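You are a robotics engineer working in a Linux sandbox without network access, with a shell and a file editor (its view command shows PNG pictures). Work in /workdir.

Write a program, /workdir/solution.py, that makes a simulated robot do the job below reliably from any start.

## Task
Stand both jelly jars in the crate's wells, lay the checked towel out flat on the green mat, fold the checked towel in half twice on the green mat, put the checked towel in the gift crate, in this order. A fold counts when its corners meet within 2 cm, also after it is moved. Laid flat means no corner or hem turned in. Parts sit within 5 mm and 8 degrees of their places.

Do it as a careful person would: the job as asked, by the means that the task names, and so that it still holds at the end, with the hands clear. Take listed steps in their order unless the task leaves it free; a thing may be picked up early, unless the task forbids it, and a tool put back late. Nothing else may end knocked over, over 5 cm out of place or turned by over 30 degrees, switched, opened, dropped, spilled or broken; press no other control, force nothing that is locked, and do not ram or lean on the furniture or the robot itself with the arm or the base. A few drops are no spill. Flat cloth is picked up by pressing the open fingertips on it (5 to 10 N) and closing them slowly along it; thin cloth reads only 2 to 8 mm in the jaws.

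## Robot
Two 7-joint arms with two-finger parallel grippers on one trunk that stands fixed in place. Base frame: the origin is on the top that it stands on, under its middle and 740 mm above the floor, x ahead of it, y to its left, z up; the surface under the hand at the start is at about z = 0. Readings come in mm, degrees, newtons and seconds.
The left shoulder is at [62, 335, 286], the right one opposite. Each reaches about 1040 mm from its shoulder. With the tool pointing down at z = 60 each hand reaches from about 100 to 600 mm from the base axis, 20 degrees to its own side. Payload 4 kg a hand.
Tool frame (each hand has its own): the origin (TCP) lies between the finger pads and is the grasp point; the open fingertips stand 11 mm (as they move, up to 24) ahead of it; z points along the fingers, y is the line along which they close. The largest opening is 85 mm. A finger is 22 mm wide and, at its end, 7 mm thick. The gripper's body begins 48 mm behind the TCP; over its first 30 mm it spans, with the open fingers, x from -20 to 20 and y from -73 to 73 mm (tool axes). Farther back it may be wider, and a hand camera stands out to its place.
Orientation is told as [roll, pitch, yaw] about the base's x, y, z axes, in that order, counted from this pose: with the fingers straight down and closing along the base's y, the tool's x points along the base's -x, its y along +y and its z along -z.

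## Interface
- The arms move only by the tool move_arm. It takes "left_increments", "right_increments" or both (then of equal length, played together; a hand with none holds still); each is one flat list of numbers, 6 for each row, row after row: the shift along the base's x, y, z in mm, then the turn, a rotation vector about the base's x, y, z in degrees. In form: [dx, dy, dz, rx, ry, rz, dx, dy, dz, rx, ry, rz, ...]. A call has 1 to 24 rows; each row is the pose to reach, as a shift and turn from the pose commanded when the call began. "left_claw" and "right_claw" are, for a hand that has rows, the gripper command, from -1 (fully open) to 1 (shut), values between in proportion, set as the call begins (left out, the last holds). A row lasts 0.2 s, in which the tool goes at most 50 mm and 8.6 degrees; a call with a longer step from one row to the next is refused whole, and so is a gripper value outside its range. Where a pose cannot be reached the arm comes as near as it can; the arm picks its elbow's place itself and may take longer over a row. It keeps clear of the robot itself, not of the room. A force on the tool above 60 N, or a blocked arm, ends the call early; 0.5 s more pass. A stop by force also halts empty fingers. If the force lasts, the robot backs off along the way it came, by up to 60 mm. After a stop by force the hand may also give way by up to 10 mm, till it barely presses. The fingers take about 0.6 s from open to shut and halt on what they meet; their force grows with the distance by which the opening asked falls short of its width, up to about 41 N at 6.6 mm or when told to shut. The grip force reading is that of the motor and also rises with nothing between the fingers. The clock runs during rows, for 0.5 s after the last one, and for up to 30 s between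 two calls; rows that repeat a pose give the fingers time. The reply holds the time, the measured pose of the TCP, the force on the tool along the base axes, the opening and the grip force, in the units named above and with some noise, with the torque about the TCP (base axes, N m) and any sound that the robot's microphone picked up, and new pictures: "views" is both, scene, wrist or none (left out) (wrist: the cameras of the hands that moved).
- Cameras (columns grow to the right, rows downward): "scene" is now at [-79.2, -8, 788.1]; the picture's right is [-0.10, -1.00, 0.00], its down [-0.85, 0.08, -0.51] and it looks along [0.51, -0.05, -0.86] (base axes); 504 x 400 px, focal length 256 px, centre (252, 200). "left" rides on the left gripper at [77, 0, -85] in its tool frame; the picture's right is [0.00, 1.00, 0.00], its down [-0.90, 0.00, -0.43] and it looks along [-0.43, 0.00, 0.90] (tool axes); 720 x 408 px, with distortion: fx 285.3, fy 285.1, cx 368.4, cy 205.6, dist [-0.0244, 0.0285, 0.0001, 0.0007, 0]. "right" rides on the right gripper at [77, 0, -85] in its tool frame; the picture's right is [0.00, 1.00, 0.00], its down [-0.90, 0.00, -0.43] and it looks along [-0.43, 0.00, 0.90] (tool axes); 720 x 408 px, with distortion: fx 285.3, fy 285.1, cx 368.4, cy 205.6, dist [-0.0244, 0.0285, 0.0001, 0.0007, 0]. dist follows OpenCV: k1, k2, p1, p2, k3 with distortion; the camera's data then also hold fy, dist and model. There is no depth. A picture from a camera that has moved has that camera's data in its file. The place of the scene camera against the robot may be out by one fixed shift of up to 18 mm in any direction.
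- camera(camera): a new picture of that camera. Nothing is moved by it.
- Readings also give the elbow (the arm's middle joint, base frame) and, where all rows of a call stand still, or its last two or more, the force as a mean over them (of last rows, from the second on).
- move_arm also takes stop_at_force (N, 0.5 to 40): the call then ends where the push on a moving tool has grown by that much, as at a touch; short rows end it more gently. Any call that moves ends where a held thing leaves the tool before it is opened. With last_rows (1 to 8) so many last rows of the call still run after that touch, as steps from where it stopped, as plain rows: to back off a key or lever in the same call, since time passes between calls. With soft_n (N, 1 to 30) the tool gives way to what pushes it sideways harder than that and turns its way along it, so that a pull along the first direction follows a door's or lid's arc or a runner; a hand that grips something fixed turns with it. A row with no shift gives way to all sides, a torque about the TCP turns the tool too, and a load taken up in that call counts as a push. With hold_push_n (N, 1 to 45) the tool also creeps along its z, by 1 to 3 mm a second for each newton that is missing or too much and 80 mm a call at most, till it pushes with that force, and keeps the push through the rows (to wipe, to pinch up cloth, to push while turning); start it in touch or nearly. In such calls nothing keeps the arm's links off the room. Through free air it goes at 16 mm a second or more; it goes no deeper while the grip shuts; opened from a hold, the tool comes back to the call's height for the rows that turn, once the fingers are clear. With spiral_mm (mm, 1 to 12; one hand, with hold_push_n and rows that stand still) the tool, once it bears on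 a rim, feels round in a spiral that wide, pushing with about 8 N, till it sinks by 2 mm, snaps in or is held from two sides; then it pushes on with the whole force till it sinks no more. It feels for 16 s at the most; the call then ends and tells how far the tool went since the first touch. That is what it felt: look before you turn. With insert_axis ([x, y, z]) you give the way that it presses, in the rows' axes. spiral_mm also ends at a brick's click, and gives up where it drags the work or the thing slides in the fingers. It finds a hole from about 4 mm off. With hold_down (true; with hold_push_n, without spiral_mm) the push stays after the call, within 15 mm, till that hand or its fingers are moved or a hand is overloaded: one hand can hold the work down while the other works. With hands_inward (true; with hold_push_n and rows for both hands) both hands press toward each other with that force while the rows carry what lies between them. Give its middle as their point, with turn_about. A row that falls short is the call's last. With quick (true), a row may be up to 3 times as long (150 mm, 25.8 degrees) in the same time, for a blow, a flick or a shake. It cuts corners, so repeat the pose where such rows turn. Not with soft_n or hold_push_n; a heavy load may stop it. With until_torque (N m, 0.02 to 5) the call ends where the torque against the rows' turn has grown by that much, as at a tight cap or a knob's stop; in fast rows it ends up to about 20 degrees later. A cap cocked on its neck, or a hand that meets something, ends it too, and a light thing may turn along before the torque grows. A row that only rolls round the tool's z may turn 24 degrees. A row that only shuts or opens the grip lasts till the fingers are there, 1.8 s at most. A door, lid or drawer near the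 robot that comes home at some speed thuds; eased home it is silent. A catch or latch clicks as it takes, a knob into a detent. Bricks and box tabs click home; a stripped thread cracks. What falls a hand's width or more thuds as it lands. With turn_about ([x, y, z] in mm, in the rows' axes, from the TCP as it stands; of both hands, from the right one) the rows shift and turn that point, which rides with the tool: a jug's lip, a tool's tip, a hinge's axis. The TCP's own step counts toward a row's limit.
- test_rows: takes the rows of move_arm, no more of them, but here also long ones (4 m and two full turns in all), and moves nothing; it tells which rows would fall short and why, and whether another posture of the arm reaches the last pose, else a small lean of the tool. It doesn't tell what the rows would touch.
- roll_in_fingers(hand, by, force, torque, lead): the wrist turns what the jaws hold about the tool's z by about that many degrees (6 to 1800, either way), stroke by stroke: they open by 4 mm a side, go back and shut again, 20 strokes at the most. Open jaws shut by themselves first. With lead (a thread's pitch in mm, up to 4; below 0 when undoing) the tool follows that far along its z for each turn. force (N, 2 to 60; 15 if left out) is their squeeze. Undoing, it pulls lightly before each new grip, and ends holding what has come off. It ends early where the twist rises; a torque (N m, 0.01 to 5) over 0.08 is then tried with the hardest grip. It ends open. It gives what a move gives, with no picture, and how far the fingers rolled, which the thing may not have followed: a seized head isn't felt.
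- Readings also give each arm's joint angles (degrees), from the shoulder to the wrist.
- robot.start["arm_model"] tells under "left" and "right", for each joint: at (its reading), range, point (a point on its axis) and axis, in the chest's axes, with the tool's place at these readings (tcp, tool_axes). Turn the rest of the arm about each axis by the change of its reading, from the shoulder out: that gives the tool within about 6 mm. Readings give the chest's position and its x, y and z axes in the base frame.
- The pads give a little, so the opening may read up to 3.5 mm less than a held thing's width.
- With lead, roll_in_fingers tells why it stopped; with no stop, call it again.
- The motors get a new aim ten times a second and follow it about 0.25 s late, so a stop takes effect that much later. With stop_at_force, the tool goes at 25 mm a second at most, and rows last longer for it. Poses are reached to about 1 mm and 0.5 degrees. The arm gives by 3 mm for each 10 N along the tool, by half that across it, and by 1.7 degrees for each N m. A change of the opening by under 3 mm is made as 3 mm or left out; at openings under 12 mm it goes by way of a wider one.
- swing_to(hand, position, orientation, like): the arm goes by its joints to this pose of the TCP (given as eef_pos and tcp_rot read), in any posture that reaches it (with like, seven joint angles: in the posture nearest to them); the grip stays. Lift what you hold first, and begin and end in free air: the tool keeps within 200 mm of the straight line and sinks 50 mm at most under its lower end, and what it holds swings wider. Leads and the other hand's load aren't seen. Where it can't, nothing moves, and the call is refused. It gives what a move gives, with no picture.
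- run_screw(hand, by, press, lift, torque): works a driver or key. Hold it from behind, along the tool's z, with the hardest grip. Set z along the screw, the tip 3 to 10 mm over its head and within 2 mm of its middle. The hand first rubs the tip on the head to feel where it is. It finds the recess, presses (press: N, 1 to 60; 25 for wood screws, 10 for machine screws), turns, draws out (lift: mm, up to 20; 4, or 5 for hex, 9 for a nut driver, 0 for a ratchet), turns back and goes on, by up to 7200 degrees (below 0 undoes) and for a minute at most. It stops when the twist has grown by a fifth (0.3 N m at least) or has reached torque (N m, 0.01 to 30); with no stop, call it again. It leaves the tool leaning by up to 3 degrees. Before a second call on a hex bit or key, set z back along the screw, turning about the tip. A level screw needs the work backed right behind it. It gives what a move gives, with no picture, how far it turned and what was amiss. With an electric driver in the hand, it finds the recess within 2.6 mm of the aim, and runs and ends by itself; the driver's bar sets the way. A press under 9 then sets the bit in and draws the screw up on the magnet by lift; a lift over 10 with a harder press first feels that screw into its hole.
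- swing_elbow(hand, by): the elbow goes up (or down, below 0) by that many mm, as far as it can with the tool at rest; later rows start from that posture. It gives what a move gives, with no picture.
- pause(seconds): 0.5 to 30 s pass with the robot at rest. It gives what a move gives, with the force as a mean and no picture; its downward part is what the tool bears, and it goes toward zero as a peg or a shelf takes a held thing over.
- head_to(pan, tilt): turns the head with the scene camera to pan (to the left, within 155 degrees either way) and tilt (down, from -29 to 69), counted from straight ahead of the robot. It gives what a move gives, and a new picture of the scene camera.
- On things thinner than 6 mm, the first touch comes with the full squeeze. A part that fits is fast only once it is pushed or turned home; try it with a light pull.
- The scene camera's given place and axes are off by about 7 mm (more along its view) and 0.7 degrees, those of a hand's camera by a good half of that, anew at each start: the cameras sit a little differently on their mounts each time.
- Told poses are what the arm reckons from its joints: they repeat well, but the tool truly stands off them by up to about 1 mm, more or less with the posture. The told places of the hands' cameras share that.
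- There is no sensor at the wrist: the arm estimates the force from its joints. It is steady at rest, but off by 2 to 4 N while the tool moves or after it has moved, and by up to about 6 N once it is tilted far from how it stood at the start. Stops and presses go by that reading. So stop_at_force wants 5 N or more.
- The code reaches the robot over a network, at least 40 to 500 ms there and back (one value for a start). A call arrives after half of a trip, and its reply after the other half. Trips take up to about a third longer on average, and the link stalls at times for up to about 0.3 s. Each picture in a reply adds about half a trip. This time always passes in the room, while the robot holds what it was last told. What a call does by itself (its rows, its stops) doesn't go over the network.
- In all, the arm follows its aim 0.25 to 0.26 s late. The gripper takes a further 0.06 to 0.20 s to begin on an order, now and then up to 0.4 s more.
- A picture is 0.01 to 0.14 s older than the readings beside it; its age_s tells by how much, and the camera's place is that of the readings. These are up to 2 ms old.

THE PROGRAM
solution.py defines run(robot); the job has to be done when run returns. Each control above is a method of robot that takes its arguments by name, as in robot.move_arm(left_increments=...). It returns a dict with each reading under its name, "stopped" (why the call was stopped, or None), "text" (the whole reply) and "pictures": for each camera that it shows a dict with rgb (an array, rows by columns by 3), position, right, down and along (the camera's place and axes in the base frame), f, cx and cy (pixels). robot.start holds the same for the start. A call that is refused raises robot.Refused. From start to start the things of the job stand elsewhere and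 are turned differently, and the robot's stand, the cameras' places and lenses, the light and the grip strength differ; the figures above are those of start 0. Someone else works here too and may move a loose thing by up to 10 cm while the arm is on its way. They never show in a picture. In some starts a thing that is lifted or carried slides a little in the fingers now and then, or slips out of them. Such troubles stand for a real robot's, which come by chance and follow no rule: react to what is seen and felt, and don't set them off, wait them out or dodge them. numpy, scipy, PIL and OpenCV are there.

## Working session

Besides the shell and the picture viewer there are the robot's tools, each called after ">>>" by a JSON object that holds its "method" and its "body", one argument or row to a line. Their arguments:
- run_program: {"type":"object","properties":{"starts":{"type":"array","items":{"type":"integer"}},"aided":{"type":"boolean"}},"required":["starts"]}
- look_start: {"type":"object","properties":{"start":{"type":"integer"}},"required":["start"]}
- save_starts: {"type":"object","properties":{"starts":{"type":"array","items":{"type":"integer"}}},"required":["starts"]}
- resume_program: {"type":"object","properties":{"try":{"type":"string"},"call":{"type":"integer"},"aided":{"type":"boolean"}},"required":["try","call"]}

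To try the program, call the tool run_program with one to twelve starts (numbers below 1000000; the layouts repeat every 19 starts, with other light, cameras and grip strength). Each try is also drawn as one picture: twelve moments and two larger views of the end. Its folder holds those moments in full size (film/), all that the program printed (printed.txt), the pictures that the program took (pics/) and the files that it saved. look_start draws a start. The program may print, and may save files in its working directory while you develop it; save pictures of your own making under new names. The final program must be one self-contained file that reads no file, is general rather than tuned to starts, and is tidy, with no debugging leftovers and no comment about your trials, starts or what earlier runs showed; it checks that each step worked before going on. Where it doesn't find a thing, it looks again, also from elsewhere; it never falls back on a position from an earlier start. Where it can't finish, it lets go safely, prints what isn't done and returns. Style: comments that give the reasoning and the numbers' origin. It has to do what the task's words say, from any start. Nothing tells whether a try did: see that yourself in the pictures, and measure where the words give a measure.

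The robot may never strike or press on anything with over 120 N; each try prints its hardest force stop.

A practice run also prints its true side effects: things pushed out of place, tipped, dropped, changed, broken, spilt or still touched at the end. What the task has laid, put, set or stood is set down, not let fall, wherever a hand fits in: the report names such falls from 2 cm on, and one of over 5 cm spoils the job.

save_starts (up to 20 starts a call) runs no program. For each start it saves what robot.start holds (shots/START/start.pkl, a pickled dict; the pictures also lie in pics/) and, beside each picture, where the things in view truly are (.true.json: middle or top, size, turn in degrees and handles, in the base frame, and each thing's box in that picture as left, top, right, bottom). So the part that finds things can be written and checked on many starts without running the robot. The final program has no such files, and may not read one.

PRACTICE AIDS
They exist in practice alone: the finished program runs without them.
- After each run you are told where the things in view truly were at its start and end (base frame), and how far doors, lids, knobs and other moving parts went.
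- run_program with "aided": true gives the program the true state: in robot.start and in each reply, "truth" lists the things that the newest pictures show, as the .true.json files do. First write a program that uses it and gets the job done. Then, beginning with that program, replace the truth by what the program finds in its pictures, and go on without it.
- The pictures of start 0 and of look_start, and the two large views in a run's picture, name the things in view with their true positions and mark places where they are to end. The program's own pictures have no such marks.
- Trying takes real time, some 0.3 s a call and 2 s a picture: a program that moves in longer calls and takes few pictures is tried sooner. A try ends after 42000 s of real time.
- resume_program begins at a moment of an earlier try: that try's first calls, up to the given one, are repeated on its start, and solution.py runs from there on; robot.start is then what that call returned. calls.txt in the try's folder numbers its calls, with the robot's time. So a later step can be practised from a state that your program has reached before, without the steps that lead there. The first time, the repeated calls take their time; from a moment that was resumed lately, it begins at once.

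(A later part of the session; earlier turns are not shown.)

```bash
cd /workdir && cat src/30_arms.py src/40_bench.py
```

```text
# ---------------------------------------------------------------- moving the arms

def hand_pose(xy, z, yaw, lean=(0, 0)):
    """A pose is the place of the shut fingertips, the hand's yaw, and how far the
    wrist leans from upright towards x and y. The fingers close across the yaw's heading."""
    return np.array([xy[0], xy[1], z, yaw, lean[0], lean[1]], float)


def shifted(pose, by=(0, 0), z=None):
    return hand_pose(pose[:2] + by, pose[2] if z is None else z, pose[3], pose[4:])


def tool_frame(pose):
    lean = Rotation.from_rotvec([-pose[5], pose[4], 0], degrees=True)
    axes = (lean * Rotation.from_euler("z", pose[3], degrees=True)).as_matrix() @ FINGERS_DOWN
    return pose[:3] - FINGER * axes[:, 2], axes


def camera_pose(xy, z, yaw, pitch):
    """The pose that puts a hand's camera at a place; at CAMERA_TILT it looks straight down."""
    pose = hand_pose((0, 0), 0, yaw, pitch * heading(yaw))
    tcp, axes = tool_frame(pose)
    pose[:3] = np.r_[xy, z] - tcp - axes @ CAMERA
    return pose


def wrist_offset(hand, pose):
    """The way from the shoulder to the wrist, whose length the elbow limits."""
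    lean = np.radians(np.hypot(*pose[4:]))
    up = np.r_[np.sin(lean) * unit(pose[4:]), np.cos(lean)]
    return pose[:3] + (FINGER + WRIST) * up - (62, 335 * SIDE[hand], 286)


def in_reach(hand, pose, margin=6):
    span = np.linalg.norm(wrist_offset(hand, pose))
    return NEAREST + margin < span < FARTHEST - margin


def leaned_into_reach(hand, pose):
    pose = pose.copy()
    while not in_reach(hand, pose, 0) and np.hypot(*pose[4:]) < 55:
        offset = wrist_offset(hand, pose)
        step = unit(offset[:2]) * (0.5 if np.linalg.norm(offset) < 2 * NEAREST else -0.5)
        pose[4:] += step
        if step @ offset[:2] < 0 and np.linalg.norm(offset[:2]) < 50:
            break
    return pose


def level_pose(hand, xy, z, yaw):
    """The most upright pose in reach that keeps both fingertips level, or None.
    Leaning far towards the camera's side would lower the camera onto the table."""
    for lean in sorted(range(-24 - int(z / 2.5), 46), key=abs):
        pose = hand_pose(xy, z, yaw, lean * heading(yaw))
        if in_reach(hand, pose):
            return pose
    return None


def gap_between(poses):
    """The room between the two hands, each taken as the balls of HAND_HULL."""
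    left, right = (tcp + HAND_HULL[:, :3] @ axes.T for tcp, axes in map(tool_frame, poses.values()))
    return (dist(left[:, None], right) - HAND_HULL[:, 3:] - HAND_HULL[:, 3]).min()


def subdivided(ways, step, turn):
    """Waypoints (hands by points by 6) with points put in between, in step for all hands."""
    points = [ways[:, 0]]
    for a, b in zip(np.moveaxis(ways[:, :-1], 1, 0), np.moveaxis(ways[:, 1:], 1, 0)):
        angle = np.abs(b[:, 3] - a[:, 3]) + dist(a[:, 4:], b[:, 4:])
        count = int(max(dist(a[:, :3], b[:, :3]).max() / step, angle.max() / turn)) + 1
        points += list(np.linspace(a, b, count + 1)[1:])
    return np.stack(points, 1)


def increments(frames, origin):
    """Rows for the robot. Turns are counted on past half a circle, so that the
    way from row to row is the short one."""
    rows, last = [], np.zeros(3)
    for tcp, axes in frames:
        turn = Rotation.from_matrix(axes @ origin[1].T).as_rotvec(degrees=True)
        last = min(turn, turn - 360 * unit(turn), key=lambda option: dist(option, last))
        rows += [*(tcp - origin[0]), *last]
    return [float(value) for value in rows]


HAND_HULL = np.array([(0, 0, z, 48) for z in range(-90, -340, -40)]
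                     + [(0, y, -55, 25) for y in (-42, 0, 42)] + [(75, 0, -95, 30)], float)
ELBOW_OUT = {"left": [-10, 25, -45, 90, 18, 75, 55], "right": [-45, 25, -50, 90, 22, 75, 55]}


class Arms:
    """Moves the hands along paths: a dict that gives a list of poses for each hand."""

    def __init__(self, robot):
        self.robot, self.reading = robot, robot.start

    def frame(self, hand):
        turn = Rotation.from_euler("xyz", self.reading[hand + "_tcp_rot"], degrees=True)
        return np.array(self.reading[hand + "_eef_pos"], float), turn.as_matrix() @ FINGERS_DOWN

    def pose(self, hand):
        tcp, axes = self.frame(hand)
        tip, up = tcp + FINGER * axes[:, 2], -axes[:, 2]
        lean = unit(up[:2]) * np.degrees(np.arccos(min(up[2], 1)))
        upright = Rotation.from_rotvec([lean[1], -lean[0], 0], degrees=True).apply(-axes[:, 0])
        return hand_pose(tip, tip[2], wrapped(bearing(upright), 130 * SIDE[hand]), lean)

    def width(self, hand):
        return self.reading[hand + "_grip_width"]

    def force(self, hand):
        return self.reading[hand + "_contact_force"][2]

    def rows(self, paths, step, turn):
        """The poses of each hand row by row, leaned where the arm needs it."""
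        count = max(map(len, paths.values())) + 1
        ways = [[self.pose(hand), *path] for hand, path in paths.items()]
        ways = subdivided(np.array([way + way[-1:] * (count - len(way)) for way in ways]), step, turn)
        for hand, way in zip(paths, ways):
            way[1:] = np.reshape([leaned_into_reach(hand, pose) for pose in way[1:]], (-1, 6))
        return dict(zip(paths, subdivided(ways, step, turn)[:, 1:]))

    def can_follow(self, paths):
        step = 120
        while max(map(len, (rows := self.rows(paths, step, step / 2)).values())) > 24:
            step *= 1.3
        try:
            reply = self.robot.test_rows(**{
                hand + "_increments": increments(map(tool_frame, way), self.frame(hand))
                for hand, way in rows.items()})
        except self.robot.Refused:
            return False
        return "fall short" not in reply["text"]

    def move(self, paths, openings=None, step=45, rest=0, views=None, **options):
        """Follow the paths, at most `step` mm a row, then stand for `rest` rows. The
        openings are set at the outset. Returns False where a guarded move is stopped."""
        rows = self.rows({hand: path or [self.pose(hand)] for hand, path in paths.items()}, step, 8.2)
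        frames = {hand: [tool_frame(pose) for pose in [*way, *way[-1:].repeat(rest, 0)]]
                  for hand, way in rows.items()}
        origins = {hand: self.frame(hand) for hand in paths}
        for hand, opening in (openings or {}).items():
            options[hand + "_claw"] = 1 - 2 * opening / OPEN
        count = max(map(len, frames.values()))
        for first in range(0, count, 24):
            for hand, way in frames.items():
                options[hand + "_increments"] = increments(way[first:first + 24], origins[hand])
                origins[hand] = way[first:first + 24][-1]
            if views and first + 24 >= count:
                options["views"] = views
            self.reading = self.robot.move_arm(**options)
            if self.reading["stopped"] and not ("hold_push_n" in options and "left the tool" in self.reading["stopped"]):
                if "stop_at_force" in options:
                    return False
                raise Setback(self.reading["stopped"])
        if "hold_push_n" not in options:
            for hand, way in rows.items():
                # The first move after a press ends a few mm off in height.
                if (np.abs(self.pose(hand) - way[-1]) > (8, 8, 15, 6, 6, 6)).any():
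                    raise Setback(f"the {hand} hand fell short")
        return True

    def press(self, hands, force, **options):
        """Creep down until each hand bears on what is below it. The push outlasts the call."""
        for _ in range(3):
            self.move(dict.fromkeys(hands, []), rest=5, hold_push_n=force, **options)
            if all(self.force(hand) > force - 2 for hand in hands):
                return

    def try_move(self, *args, **options):
        """For the way out of a setback, where a further stop is no reason to stay."""
        try:
            return self.move(*args, **options)
        except (Setback, self.robot.Refused):
            return False

    def swing(self, hand, pose):
        """Go to a pose with the elbow up and outward. Rows let it drift, in the end
        into the other arm's way or round behind the shoulder."""
        tcp, axes = tool_frame(pose)
        turn = Rotation.from_matrix(axes @ FINGERS_DOWN).as_euler("xyz", degrees=True)
        drift = np.subtract(self.reading[hand + "_joint angles"], ELBOW_OUT[hand])[:3]
        if dist(tcp, self.frame(hand)[0]) > 10 or np.abs(drift).max() > 30:
            try:
                self.reading = self.robot.swing_to(hand=hand, position=tcp.tolist(),
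                                                   orientation=turn.tolist(), like=ELBOW_OUT[hand])
            except self.robot.Refused:
                self.try_move(self.over({hand: pose}))

    def over(self, poses):
        """Paths that rise clear of jars and cloth, cross over and come down to the poses."""
        paths = {}
        for hand, pose in poses.items():
            start, end = (shifted(p, z=max(p[2], TRAVEL)) for p in (self.pose(hand), pose))
            # The turn is over before the hands come close to each other.
            paths[hand] = [start, np.r_[0.3 * start[:3] + 0.7 * end[:3], end[3:]], end, pose]
        return paths


# ---------------------------------------------------------------- looking around

class Bench:
    """What is known of the table: the poses of mat and crate and the cameras' errors."""

    def __init__(self, arms):
        self.arms = arms
        self.mounts = {hand: np.zeros(6) for hand in HANDS}
        self.boxes = {}

    @property
    def mat(self):
        return self.boxes[MAT]

    @property
    def crate(self):
        return self.boxes[CRATE]

    def view(self, camera):
        return View(self.arms.reading["pictures"][camera], camera, self.mounts.get(camera, np.zeros(6)))

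    def look(self, poses):
        self.arms.move(self.arms.over(poses), dict.fromkeys(poses, OPEN), rest=1, views="wrist")
        return {hand: self.view(hand) for hand in poses}

    def parked(self, hand):
        """A pose high over the hand's own side, out of the other one's way and sight."""
        y = self.mat[1] + 130 if MAT in self.boxes else 0
        return hand_pose((420, y + 290 * SIDE[hand]), 260, 90 * SIDE[hand])

    def park(self):
        for hand in HANDS:
            self.arms.swing(hand, self.parked(hand))

    def search(self, hand):
        """Views of a hand's half of the table from ever new places."""
        other, = set(HANDS) - {hand}
        for x, y in ((330, 280), (540, 280), (540, 40), (330, 40), (330, 480), (520, 480)):
            eye = camera_pose((x, y * SIDE[hand]), 430, 90 * SIDE[hand], 10)
            yield self.look({hand: eye, other: self.parked(other)})[hand]

    def find(self, kind, views, hand):
        """Take a box's pose from the first view in which its outline fits, looking on if need be."""
        for view in itertools.chain(views, self.search(hand)):
            if kind in self.boxes and self.refit(kind, self.boxes[kind], view):
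                return
            if self.refit(kind, find_box(view, kind), view):
                return
        raise Setback("the mat or the crate is nowhere to be seen")

    def refit(self, kind, guess, view):
        # Outline points are 8 mm apart, so this asks for 10 cm of edge in each direction.
        fresh = {kind: guess}
        if guess is None or fit_boxes([view], fresh)[kind] < 12:
            return False
        self.boxes.update(fresh)
        return True

    def survey(self):
        """Find mat and crate, then see each from the opposite side to correct the cameras."""
        views = self.look({hand: camera_pose((390, 270 * SIDE[hand]), 470, 0, 22) for hand in HANDS})
        self.find(MAT, [views["right"], views["left"]], "right")
        self.find(CRATE, [views["left"], views["right"]], "left")
        again = self.look({"left": camera_pose(self.crate[:2] + (150, 10), 380, 180, 8),
                           "right": camera_pose(self.mat[:2] + (170, -60), 380, -180, 8)})
        fitting = fit_boxes([*views.values(), *again.values()], self.boxes, self.mounts)
        note("survey", list(fitting.values()), self.mat, self.crate, self.mounts)

    def look_at_crate(self):
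        """A view of the crate, which is found anew in it, as it may have been moved."""
        eye = camera_pose(placed(self.crate, (150, 60)), 420, 180, 12)
        view = self.look({"left": eye, "right": self.parked("right")})["left"]
        self.find(CRATE, [view], "left")
        return view

    def clear_of_crate(self, pose):
        """Whether fingertips, gripper body and camera stay off the crate and its jars."""
        tcp, axes = tool_frame(pose)
        hull = [(0, y, FINGER) for y in (-30, 30)] + [(0, y, -48) for y in (-73, 73)]
        hull += [(CAMERA[0] + 15, y, CAMERA[2] + 15) for y in (-45, 0, 45)]
        points = tcp + np.array(hull) @ axes.T
        local = local_to(self.crate, points[:, :2])
        on_crate = (np.abs(local) < CRATE.size / 2 + 18).all(1) & (points[:, 2] < CRATE.height + 12)
        on_jar = (dist(local[:, None], WELLS).min(1) < JAR_RADIUS + 25) & (points[:, 2] < JAR_HEIGHT + 20)
        return not (on_crate | on_jar).any()

    def framing(self, hand, points):
        """The lowest camera pose that shows the points between the picture's top and the fingers."""
        options = []
        for turn, pitch in itertools.product((0, 90, 180), (26, 20, 12, 4, -4)):
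            yaw = turn * SIDE[hand]
            local = local_to(np.array([0, 0, yaw]), points)
            low, high = local.min(0), local.max(0)
            top, bottom = np.tan(np.radians(np.array([-34, 6.5]) + CAMERA_TILT - pitch))
            height = max((high - low)[0] / (bottom - top), (high - low)[1] / 2.1, 340)
            place = placed(np.array([0, 0, yaw]), (low[0] - top * height, (low + high)[1] / 2))
            pose = camera_pose(place, height, yaw, pitch)
            cost = height + 0.4 * abs(yaw - self.arms.pose(hand)[3]) + 1.5 * (26 - pitch)
            cramped = wrist_offset(hand, pose)[0] < 80 or not in_reach(hand, pose)
            options.append((cost + 1000 * cramped, len(options), pose))
        for _, _, pose in sorted(options):
            if self.arms.can_follow(self.arms.over({hand: pose, "left": self.parked("left")})):
                return pose
        raise Setback("no camera can be brought over the towel")

    def towel_in(self, view, centre, z):
        return Towel(view, centre, z, [(self.crate, CRATE.size + 24)])

    def look_at_towel(self, expected, z=3.0):
        """The towel, whole, where the points `expected` say or wherever else it lies."""
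        elsewhere = self.search("right")
        for _ in range(8):
            if expected is None:
                view, centre = next(elsewhere, None), self.mat[:2] + (150, 0)
                if view is None:
                    break
            else:
                view = self.look({"right": self.framing("right", expected),
                                  "left": self.parked("left")})["right"]
                centre = np.mean(expected, 0)
            towel = self.towel_in(view, centre, z)
            if towel.area < 0.05 * TOWEL_LONG * TOWEL_SHORT:
                expected = None
            elif towel.cut.any() or expected is None:
                beyond = towel.line - left_of(towel.tangent) * np.where(towel.cut, 70, 25)[:, None]
                expected = beyond
            else:
                self.park()
                return towel
        raise Setback("the towel is nowhere to be seen whole")
```

```bash
cd /workdir && cat src/50_jars.py src/60_cloth.py
```

```text
# ---------------------------------------------------------------- the jars

class Jars:
    """Stands the jars in the wells with the left hand."""

    def __init__(self, bench):
        self.bench, self.arms = bench, bench.arms

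    def lids_in(self, view, z=JAR_HEIGHT):
        return find_lids(view, *WORK_AREA, z)

    def take_stock(self):
        """The numbers of the wells that have no jar in them, and the loose jars' places."""
        bench = self.bench
        first = bench.look_at_crate()
        wells = placed(bench.crate, WELLS)
        seated = self.lids_in(first, JAR_HEIGHT + CRATE_FLOOR)
        # A jar has 3 mm of play in its well; one that stands on the rim seems far further off.
        empty = [i for i, well in enumerate(wells) if all(dist(well, lid) > 7 for lid in seated)]
        filled = np.delete(wells, empty, 0)
        loose = []
        for view in itertools.chain([first], bench.search("left") if empty else []):
            loose += [lid for lid in self.lids_in(view)
                      if all(dist(lid, known) > 30 for known in [*filled, *loose])]
            if len(loose) >= len(empty):
                break
        return empty, loose

    def stand_both(self):
        for _ in range(7):
            empty, loose = self.take_stock()
            if not empty:
                return
            if not loose:
                break
            wells = placed(self.bench.crate, WELLS)
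            jar = min(loose, key=lambda place: dist(place, wells[empty[0]]))
            others = [p for p in loose if p is not jar] + list(np.delete(wells, empty, 0))
            try:
                self.pick(jar, others)
                self.seat(empty[0], others)
            except Setback as setback:
                print("Trying a jar again:", setback)
            self.let_go()
        raise Setback("a jar is not in its well")

    def grasp_pose(self, jar, others):
        """The hand faces the shoulder unless that brings a finger close to another jar."""
        facing = 180 + bearing(jar - (62, 335))
        options = []
        for yaw in (facing + np.array([0, -30, 30, -60, 60, -90, 90])).clip(40, 250):
            pose = level_pose("left", jar, JAR_GRASP, yaw)
            fingers = jar + np.outer([-55, 55], left_of(heading(yaw)))
            room = min([dist(fingers, other).min() for other in others] + [JAR_RADIUS + 35])
            if pose is not None:
                # It is the pads, not the leaning fingers' tips, that go round the jar's axis.
                pose[:2] += jar - tool_frame(pose)[0][:2]
                options.append((np.hypot(*pose[4:]) / 4 - room, len(options), pose))
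        if not options:
            raise Setback("a jar is out of reach")
        return min(options)[2]

    def pick(self, jar, others):
        arms = self.arms
        height = 160
        for _ in range(8):
            pose = self.grasp_pose(jar, others)
            way = [shifted(pose, z=height)]
            arms.move(arms.over({"left": way[0]}) if height > 100 else {"left": way},
                      {"left": OPEN}, rest=1, views="wrist")
            lids = [lid for lid in self.lids_in(self.bench.view("left")) if dist(lid, jar) < 125
                    and all(dist(lid, other) > 25 for other in others)]
            if not lids:
                if height > 160:
                    break
                height = 260
                continue
            lid = min(lids, key=lambda place: dist(place, jar))
            moved, jar = dist(lid, jar), lid
            if height < 100 and moved < 8:
                pose = self.grasp_pose(jar, others)
                if not arms.move({"left": [shifted(pose, z=height - 4), pose]}, stop_at_force=12):
                    raise Setback("the fingers met something on the way down")
                arms.move({"left": []}, {"left": 0}, rest=3)
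                return self.check_grip()
            # The open tips stand 12 mm short of the shut ones, so 16 mm over the lid.
            height = JAR_HEIGHT + 4 if moved < 25 else 160
        raise Setback("the jar is not where it was seen")

    def check_grip(self):
        if abs(self.arms.width("left") - 2 * JAR_RADIUS) > 6:
            raise Setback("the jar is not between the fingers")

    def seat(self, number, others):
        arms, bench = self.arms, self.bench
        start = arms.pose("left")
        well = placed(bench.crate, WELLS[number])
        way = np.linspace(start[:2], well, 40)
        crowded = any(dist(way, other).min() < 100 for other in others)
        clearance = (JAR_HEIGHT + CRATE_FLOOR if crowded else CRATE.height) + 14

        def above(place, z):
            # The lean is kept, in the hand's own frame, so that the jar stays upright.
            turn = 180 + bench.crate[2] - start[3]
            pivot = np.array([0, 0, turn])
            grip = placed(pivot, start[:2] - tool_frame(start)[0][:2])
            return hand_pose(place + grip, start[2] + z, start[3] + turn, placed(pivot, start[4:]))

        arms.move({"left": [shifted(start, z=start[2] + clearance)]}, step=30)
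        self.check_grip()
        arms.move({"left": [above(well, clearance)]}, step=35)
        # The jaws centre the jar across the well, but along the fingers it may sit askew.
        for nudge in (0, -3.5, 3.5):
            self.check_grip()
            aim = well + nudge * heading(bench.crate[2])
            arms.move({"left": [above(aim, CRATE.height + 12)]}, rest=1)
            arms.move({"left": [above(aim, CRATE_FLOOR - 8)]}, step=8, stop_at_force=8)
            if arms.pose("left")[2] - start[2] < (CRATE.height + CRATE_FLOOR) / 2:
                return
            arms.move({"left": [above(aim, CRATE.height + 12)]})
        arms.move({"left": [above(well, clearance), shifted(start, z=start[2] + clearance)]})
        raise Setback("the jar does not go into its well")

    def let_go(self):
        """Stand a jar that is still held on whatever is below it, open, and rise."""
        arms = self.arms
        if abs(arms.width("left") - 2 * JAR_RADIUS) < 6 and arms.pose("left")[2] > JAR_GRASP + CRATE_FLOOR + 3:
            arms.try_move({"left": [shifted(arms.pose("left"), z=JAR_GRASP - 4)]}, step=8, stop_at_force=8)
        arms.try_move({"left": []}, {"left": 78}, rest=2)
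        arms.try_move({"left": [shifted(arms.pose("left"), z=TRAVEL)]})
# ---------------------------------------------------------------- handling the towel

class Grip:
    """A pinch: the fingers come down `opening` apart round `centre`, in line with
    `inward`. The outer finger does the travelling, so that the rest of the towel
    stays as it lies, and the pinch ends where the inner finger came down."""

    def __init__(self, centre, inward, opening, slide=None):
        self.centre, self.inward, self.opening = centre, unit(inward), opening
        self.slide = opening / 2 if slide is None else slide
        self.point = centre + self.inward * self.slide

    def yaws(self, hand, turn=0):
        """The yaws that close along this grip and leave the wrist room to turn."""
        yaws = wrapped(bearing(self.inward) + np.array([-90, 90]), 130 * SIDE[hand])
        return [yaw for yaw in yaws
                if all(-12 <= angle * SIDE[hand] <= 285 for angle in (yaw, yaw + turn))]


def corner_grip(corner, along, across, kind):
    a, c, angle, opening, slide = kind
    along, across = unit(along), unit(across)
    x, y = heading(angle)
    return Grip(corner + a * along + c * across, x * along + y * across, opening, slide)


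def tip_grip(tip, other):
    if tip.quality < 0.3:
        return Grip(tip.point + 34 * tip.inward, tip.inward, 48, 0)
    along, across = sorted(tip.hems, key=lambda hem: -hem @ (other.point - tip.point))
    return corner_grip(tip.point + max(tip.gap - 5, 0) * tip.inward, along, across, V["grip"])


def touching(pose, by=0.0):
    """The pose with the fingers' lower edge `by` mm over the mat."""
    return shifted(pose, z=MAT.height + by + 11 * np.sin(np.radians(np.hypot(*pose[4:]))))


def near_hem(mat):
    """Where the near hem is to lie along the mat: far enough out for the right hand
    to work beside its own arm's foot, near enough for the far hem to be on the mat."""
    return max(-125.0, 122 - mat[0])


class Lay:
    """The plan for lifting the towel by two tips and laying it out.

    It is laid further out than its place on the mat, where both hands can get
    at any part of it, and from where it can be slid home."""

    def __init__(self, bench, towel, tips):
        self.mat = bench.mat
        left, right = tips["left"], tips["right"]
        self.grips = {"left": tip_grip(left, right), "right": tip_grip(right, left)}
        chord = self.grips["right"].point - self.grips["left"].point
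        self.span = np.linalg.norm(chord)
        self.turn = wrapped(self.mat[2] - 90 - bearing(chord))
        self.inset = np.mean([abs((self.grips[h].point - tips[h].point) @ left_of(unit(chord)))
                              for h in HANDS])
        length = dist(left.point, right.point)
        corners = [p.quality > 0.3 and p.hem_towards(q) is not None for p, q in ((left, right), (right, left))]
        self.drop = TOWEL_SHORT if length > TOWEL_SHORT + 35 else TOWEL_LONG
        side = TOWEL_LONG + TOWEL_SHORT - self.drop
        whole = all(corners) and length > TOWEL_SHORT - 35
        self.widest = min(self.span + side - length + 20 if whole else TOWEL_LONG, TOWEL_LONG)
        self.leftmost = 200 if corners[0] else 165
        # Laid with the body trailing on the side where it lay, the held hem ends
        # the same way up as it was pinched, and unfolds when the fingers open.
        middle = (left.point + right.point) / 2
        ahead = (towel.plan.xy[towel.mask].mean(0) - middle) @ left_of(chord) > 0
        hemmed = any(corners) or towel.hem_between(left.point, right.point) > 0.4 * length
        self.way = -1 if ahead and hemmed else 1
        self.finishing = whole and self.drop == TOWEL_SHORT and self.way > 0

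    def options(self):
        """Pairs of pinch poses, the least awkward first."""
        options = []
        for yaws in itertools.product(*(self.grips[hand].yaws(hand, self.turn) for hand in HANDS)):
            poses = {hand: level_pose(hand, self.grips[hand].centre, 0, yaw)
                     for hand, yaw in zip(HANDS, yaws)}
            self.yaws = {hand: yaw + self.turn for hand, yaw in zip(HANDS, yaws)}
            ends = self.ends(self.span + 20)
            every = [*poses.values(), *ends.values()]
            if any(pose is None for pose in every):
                continue
            if min(map(gap_between, (poses, self.pinched(poses), self.held(0, 0, self.span)))) > 10:
                cost = sum(np.hypot(*pose[4:]) + 0.1 * abs(abs(pose[3]) - 120) for pose in every)
                options.append((cost + 0.5 * abs(self.turn), poses))
        return options

    def pinched(self, poses):
        return {hand: shifted(pose, self.grips[hand].point - pose[:2]) for hand, pose in poses.items()}

    def held(self, x, z, span, middle=None):
        """The hands' poses with the towel held across the mat, x from its middle."""
        if middle is None:
            middle = FOLD_MIDDLE if self.drop == TOWEL_SHORT else max(self.leftmost - span / 2, FOLD_MIDDLE)
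        return {hand: hand_pose(placed(self.mat, (x, middle + SIDE[hand] * span / 2)), z, self.yaws[hand])
                for hand in HANDS}

    def near(self):
        """Where along the mat the near edge is to come to lie."""
        return (300 if self.drop == TOWEL_SHORT else 255) - self.mat[0]

    def stations(self):
        """Where along the mat the hands set out and where they end. They go further
        than the towel is long, so that its lower end is dragged straight."""
        if self.way < 0:
            return min(self.near() + self.drop + 100, 690 - self.mat[0]), self.near() + self.inset
        return 175 - self.mat[0], self.near() + self.drop - self.inset

    def hanging(self):
        return self.drop - self.inset + 35

    def lifting(self, poses):
        """Up, then over to the start, turning as one rigid pair."""
        goal = self.held(self.stations()[0], self.hanging(), self.span, FOLD_MIDDLE)
        start, end = (np.mean([pair[hand][:2] for hand in HANDS], 0) for pair in (poses, goal))
        paths = {}
        for hand, pose in poses.items():
            paths[hand] = [shifted(pose, z=60)]
            for part in (0.25, 0.5, 0.75, 1):
                pivot = np.r_[start + part * (end - start), part * self.turn]
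                paths[hand].append(hand_pose(
                    placed(pivot, pose[:2] - start), 60 + np.sin(part * np.pi / 2) * (goal[hand][2] - 60),
                    pose[3] + part * self.turn, pose[4:] * (1 - part)))
        return paths

    def ends(self, span):
        return {hand: level_pose(hand, pose[:2], 0, pose[3])
                for hand, pose in self.held(self.stations()[1], 0, span).items()}

    def laying(self, span):
        """A shallow first leg sweeps the bottom hem back as it lands, then 45 degrees
        down lay the cloth without slack."""
        start, end = self.stations()
        paths = {}
        for hand, last in self.ends(span).items():
            if last is None:
                last = leaned_into_reach(hand, self.held(end, 0, span)[hand])
            legs = ((start, self.hanging()), (start + 0.3 * (end - start), self.hanging() - 75),
                    (end - self.way * 25, 32))
            paths[hand] = [self.held(x, z, span)[hand] for x, z in legs]
            paths[hand][-1][4:] = last[4:]
            paths[hand] += [shifted(touching(last, 20), self.way * 6 * heading(self.mat[2])),
                            touching(last, 5)]
        return paths


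class Cloth:
    """Spreads, folds and stows the towel."""

    def __init__(self, bench):
        self.bench, self.arms = bench, bench.arms
        self.tried = []

    def holds(self, hands):
        return all(self.arms.width(hand) > 1 for hand in hands)

    def pinch(self, grips, poses):
        """Press the open fingertips on the cloth, close them, and lift a little."""
        arms = self.arms
        arms.move(arms.over({hand: shifted(pose, z=70) for hand, pose in poses.items()}),
                  {hand: grip.opening for hand, grip in grips.items()})
        missing = list(grips)
        for deeper in (0, 7):
            arms.move({hand: [shifted(touching(poses[hand], 5), deeper * grips[hand].inward)]
                       for hand in missing}, {hand: grips[hand].opening for hand in missing}, step=35)
            arms.press(missing, PRESS)
            arms.move({hand: [shifted(arms.pose(hand), grips[hand].slide * grips[hand].inward)]
                       for hand in missing}, step=10, hold_push_n=PRESS)
            arms.move(dict.fromkeys(missing, []), dict.fromkeys(missing, 0), rest=3, hold_push_n=PRESS)
            for _ in missing:
                # The call ends early if the cloth slips from one of the hands.
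                if arms.try_move({hand: [shifted(arms.pose(hand), z=28)] for hand in missing}, step=15):
                    break
            missing = [hand for hand in grips if not self.holds([hand])]
            if not missing:
                return
        raise Setback("the fingers shut on nothing")

    def smooth_out(self, grips, turn):
        """Undo a pinch the way it was made: press down and open along the cloth."""
        arms = self.arms
        arms.move(dict.fromkeys(grips, []), rest=3, hold_push_n=PRESS - 2)
        arms.move({hand: [shifted(arms.pose(hand), placed(np.array([0, 0, turn]), -grip.slide * grip.inward))]
                   for hand, grip in grips.items()},
                  {hand: grip.opening + 6 for hand, grip in grips.items()}, step=10, rest=2,
                  hold_push_n=PRESS - 2)
        arms.move({hand: [shifted(arms.pose(hand), z=60)] for hand in grips}, step=30, views=DEV_VIEWS)

    def choose_lay(self, towel):
        """The most promising lay that the arms can follow, and the poses for its pinches."""
        options = []
        pairs = [(score, a, b) for score, a, b in ranked_pairs(towel) if not any(
            dist(np.sort([a.point, b.point], 0), failed).max() < 25 for failed in self.tried)]
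        for score, a, b in pairs[:16]:
            for pair in ((a, b), (b, a)):
                lay = Lay(self.bench, towel, dict(zip(HANDS, pair)))
                options += [(0.6 * cost - score - 300 * lay.finishing, lay, poses, pair) for cost, poses in lay.options()
                            if all(map(self.bench.clear_of_crate, poses.values()))]
        for cost, lay, poses, (a, b) in sorted(options, key=lambda option: option[0])[:30]:
            lay.yaws = {hand: pose[3] + lay.turn for hand, pose in poses.items()}
            ok = self.arms.can_follow(joined(self.arms.over(poses), lay.lifting(lay.pinched(poses)), lay.laying(lay.span + 20)))
            note("option", round(-cost), a.point.round(), round(a.quality, 1), b.point.round(), round(b.quality, 1), "turn", round(lay.turn), "way", str(lay.way) + "F" * int(lay.finishing),
                 "drop", lay.drop, "yaws", [round(p[3]) for p in poses.values()], ok)
            if ok:
                self.tried.append(np.sort([a.point, b.point], 0))
                return lay, poses
        return None, None

    def lay_out(self, towel):
        """Lift the towel by the best two tips, pull it taut and lay it out. Returns
        points round the place where it should now lie."""
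        arms = self.arms
        lay, poses = self.choose_lay(towel)
        if lay is None:
            return self.drag_to_mat(towel)
        self.pinch(lay.grips, poses)
        now = {hand: arms.pose(hand) for hand in HANDS}
        lay.span = dist(now["left"][:2], now["right"][:2])
        arms.move(lay.lifting(now))
        apart = unit(arms.pose("left")[:2] - arms.pose("right")[:2]) * max(lay.widest - lay.span, 4) / 2
        arms.move({hand: [shifted(arms.pose(hand), SIDE[hand] * apart)] for hand in HANDS},
                  step=5, stop_at_force=TAUT, views=DEV_SCENE)
        if not self.holds(HANDS):
            raise Setback("the towel slipped from the fingers")
        span = max(dist(arms.pose("left")[:2], arms.pose("right")[:2]) - 5, lay.span)
        note("span", lay.span, span, lay.widest)
        if span > TOWEL_SHORT + 20:
            lay.drop = min(lay.drop, TOWEL_SHORT)
        arms.move(lay.laying(span), step=35)
        self.smooth_out(lay.grips, lay.turn)
        self.tried.clear()
        sides = (-250, 260) if span > 300 else (-100 - span / 2, 260)
        return placed(lay.mat, [(lay.near() + x, y) for x in (-35, lay.drop + 20) for y in sides])

    def drag_to_mat(self, towel):
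        """Where two hands cannot get at the towel, one draws it out over the mat."""
        arms, bench = self.arms, self.bench
        middle = towel.line.mean(0)
        for tip in sorted(towel.tips(), key=lambda tip: -dist(tip.point, middle) - 300 * tip.quality):
            grip = Grip(tip.point + 34 * tip.inward, tip.inward, 48, 0)
            if any(dist(tip.point, failed).max() < 25 for failed in self.tried):
                continue
            for hand in HANDS[::-1]:
                for yaw in grip.yaws(hand):
                    pose = level_pose(hand, grip.centre, 0, yaw)
                    if pose is None or not bench.clear_of_crate(pose):
                        continue
                    if arms.can_follow(joined(arms.over({hand: pose}), self.trailing(hand, pose))):
                        self.tried.append(np.array([tip.point] * 2))
                        self.pinch({hand: grip}, {hand: pose})
                        return self.trail(hand)
        self.tried.clear()
        raise Setback("no part of the towel is in reach")

    def trailing(self, hand, pose):
        """The way of one hand that lays the towel down in a line along the middle of the mat."""
        y = self.bench.mat[1] + 60
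        return {hand: [shifted(pose, z=max(pose[2], 300)), hand_pose((260, y), 420, pose[3]),
                       hand_pose((640, y), 30, pose[3])]}

    def trail(self, hand):
        arms = self.arms
        other, = set(HANDS) - {hand}
        arms.move(arms.over({other: self.bench.parked(other)}))
        arms.move(self.trailing(hand, arms.pose(hand)), step=35)
        arms.move({hand: []}, {hand: 45}, rest=2)
        return [(x, self.bench.mat[1] + y) for x in (200, 680) for y in (-120, 240)]

    def can_slide(self, towel):
        """Whether the towel is all but flat, with a good long hem facing the robot and room to go."""
        right, _, _, left = local_to(self.bench.mat, towel.quad())
        good = [tip for tip in towel.tips() if tip.quality > 0.7]
        return (towel.area > 0.86 * TOWEL_LONG * TOWEL_SHORT and abs(dist(left, right) - TOWEL_LONG) < 20
                and abs(bearing(left - right) - 90) < 15 and abs(left[1] + right[1]) / 2 < 70
                and near_hem(self.bench.mat) + 60 < min(left[0], right[0]) and max(left[0], right[0]) < 130
                and all(any(dist(tip.point, corner) < 15 for tip in good) for corner in towel.quad()[[0, 3]]))

    def slide_home(self, towel):
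        """A pinch leaves the hem that it held tucked under. Fingertips pressed on the opposite hem
        slide the towel to its place, which rolls the tuck out, and they leave no mark themselves."""
        arms, mat = self.arms, self.bench.mat
        right, _, _, left = towel.quad()
        start = np.r_[(left + right) / 2, bearing(left - right) - 90]
        goal = np.r_[placed(mat, (near_hem(mat), FOLD_MIDDLE)), mat[2]]
        spots = {hand: (30, SIDE[hand] * (dist(left, right) / 2 - 38)) for hand in HANDS}
        ends = level_pair({hand: placed(goal, spots[hand]) for hand in HANDS}, 0,
                          {hand: 40 * SIDE[hand] for hand in HANDS})
        poses = {hand: hand_pose(placed(start, spots[hand]), 0, end[3], end[4:]) for hand, end in ends.items()}
        arms.move(arms.over({hand: shifted(pose, z=70) for hand, pose in poses.items()}), dict.fromkeys(HANDS, 20))
        arms.move({hand: [touching(pose, 5)] for hand, pose in poses.items()}, step=35)
        # What a hand reads before it touches is missing from its press. It gives 0.3 mm a newton.
        deeper = {hand: 0.5 + 0.3 * np.clip(arms.force(hand), 0, 5) for hand in HANDS}
        arms.press(HANDS, PRESS + 1)
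        arms.move({hand: [shifted(end, z=arms.pose(hand)[2] - deeper[hand])] for hand, end in ends.items()},
                  step=10, views=DEV_VIEWS)
        arms.move({hand: [shifted(arms.pose(hand), z=60)] for hand in HANDS}, step=30)
        return placed(goal, [(x, y) for x in (-30, TOWEL_SHORT + 25) for y in (-250, 250)])

    def misfit(self, towel, size):
        """How far the outline is from a rectangle of this size that lies along the
        mat's sides: the worst error of a side, and the most that a corner lacks."""
        corners = towel.quad()
        sides = dist(corners, np.roll(corners, -1, 0))
        lacking = [dist(towel.line, corner).min() for corner in corners]
        note("quad", corners.round().tolist(), "sides", sides, "lacking", np.array(lacking),
             "area", round(towel.area / size[0] / size[1], 3))
        return np.abs(sides - np.tile(size, 2)).max(), max(lacking)

    def lies_flat(self, towel):
        sides, corner = self.misfit(towel, (TOWEL_SHORT, TOWEL_LONG))
        on_mat = (np.abs(local_to(self.bench.mat, towel.quad())) < MAT.size / 2 - 3).all()
        if sides > 12 or corner > 16 or not on_mat or towel.area < 0.955 * TOWEL_LONG * TOWEL_SHORT:
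            return False
        # A ripple takes the checks along with the corner; a turned-in corner falls short of them.
        gaps = [dist(towel.line, towel.top_corner(k, towel.first_stripes(k))).min() for k in range(4)]
        note("gaps", np.array(gaps))
        return max(gaps) < 11.5

    def spread(self, expected):
        for _ in range(V["lays"]):
            towel = self.bench.look_at_towel(expected)
            note("towel", towel)
            if self.lies_flat(towel):
                return towel
            try:
                expected = self.slide_home(towel) if self.can_slide(towel) else self.lay_out(towel)
            except Setback as setback:
                print("Trying the towel again:", setback)
                expected = self.let_go() or towel.line
        raise Setback("the towel does not lie flat")

    def let_go(self):
        """Lay down whatever cloth is held, away from the table's edges, open, and rise."""
        arms, expected = self.arms, None
        poses = {hand: arms.pose(hand) for hand in HANDS if 1 < arms.width(hand) < 15}
        try:
            if len(poses) == 1 and min(pose[2] for pose in poses.values()) > 60:
                expected = self.trail(*poses)
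            elif poses and min(pose[2] for pose in poses.values()) > 60:
                arms.move(joined(carried(poses, np.array([520, self.bench.mat[1] + FOLD_MIDDLE]), 0, 30)), step=35)
        except (Setback, arms.robot.Refused) as setback:
            print("Letting go here:", setback)
        if poses:
            arms.try_move(dict.fromkeys(poses, []), dict.fromkeys(poses, 45), rest=2)
        arms.try_move({hand: [shifted(arms.pose(hand), z=max(arms.pose(hand)[2], TRAVEL))] for hand in HANDS})
        self.bench.park()
        return expected
```

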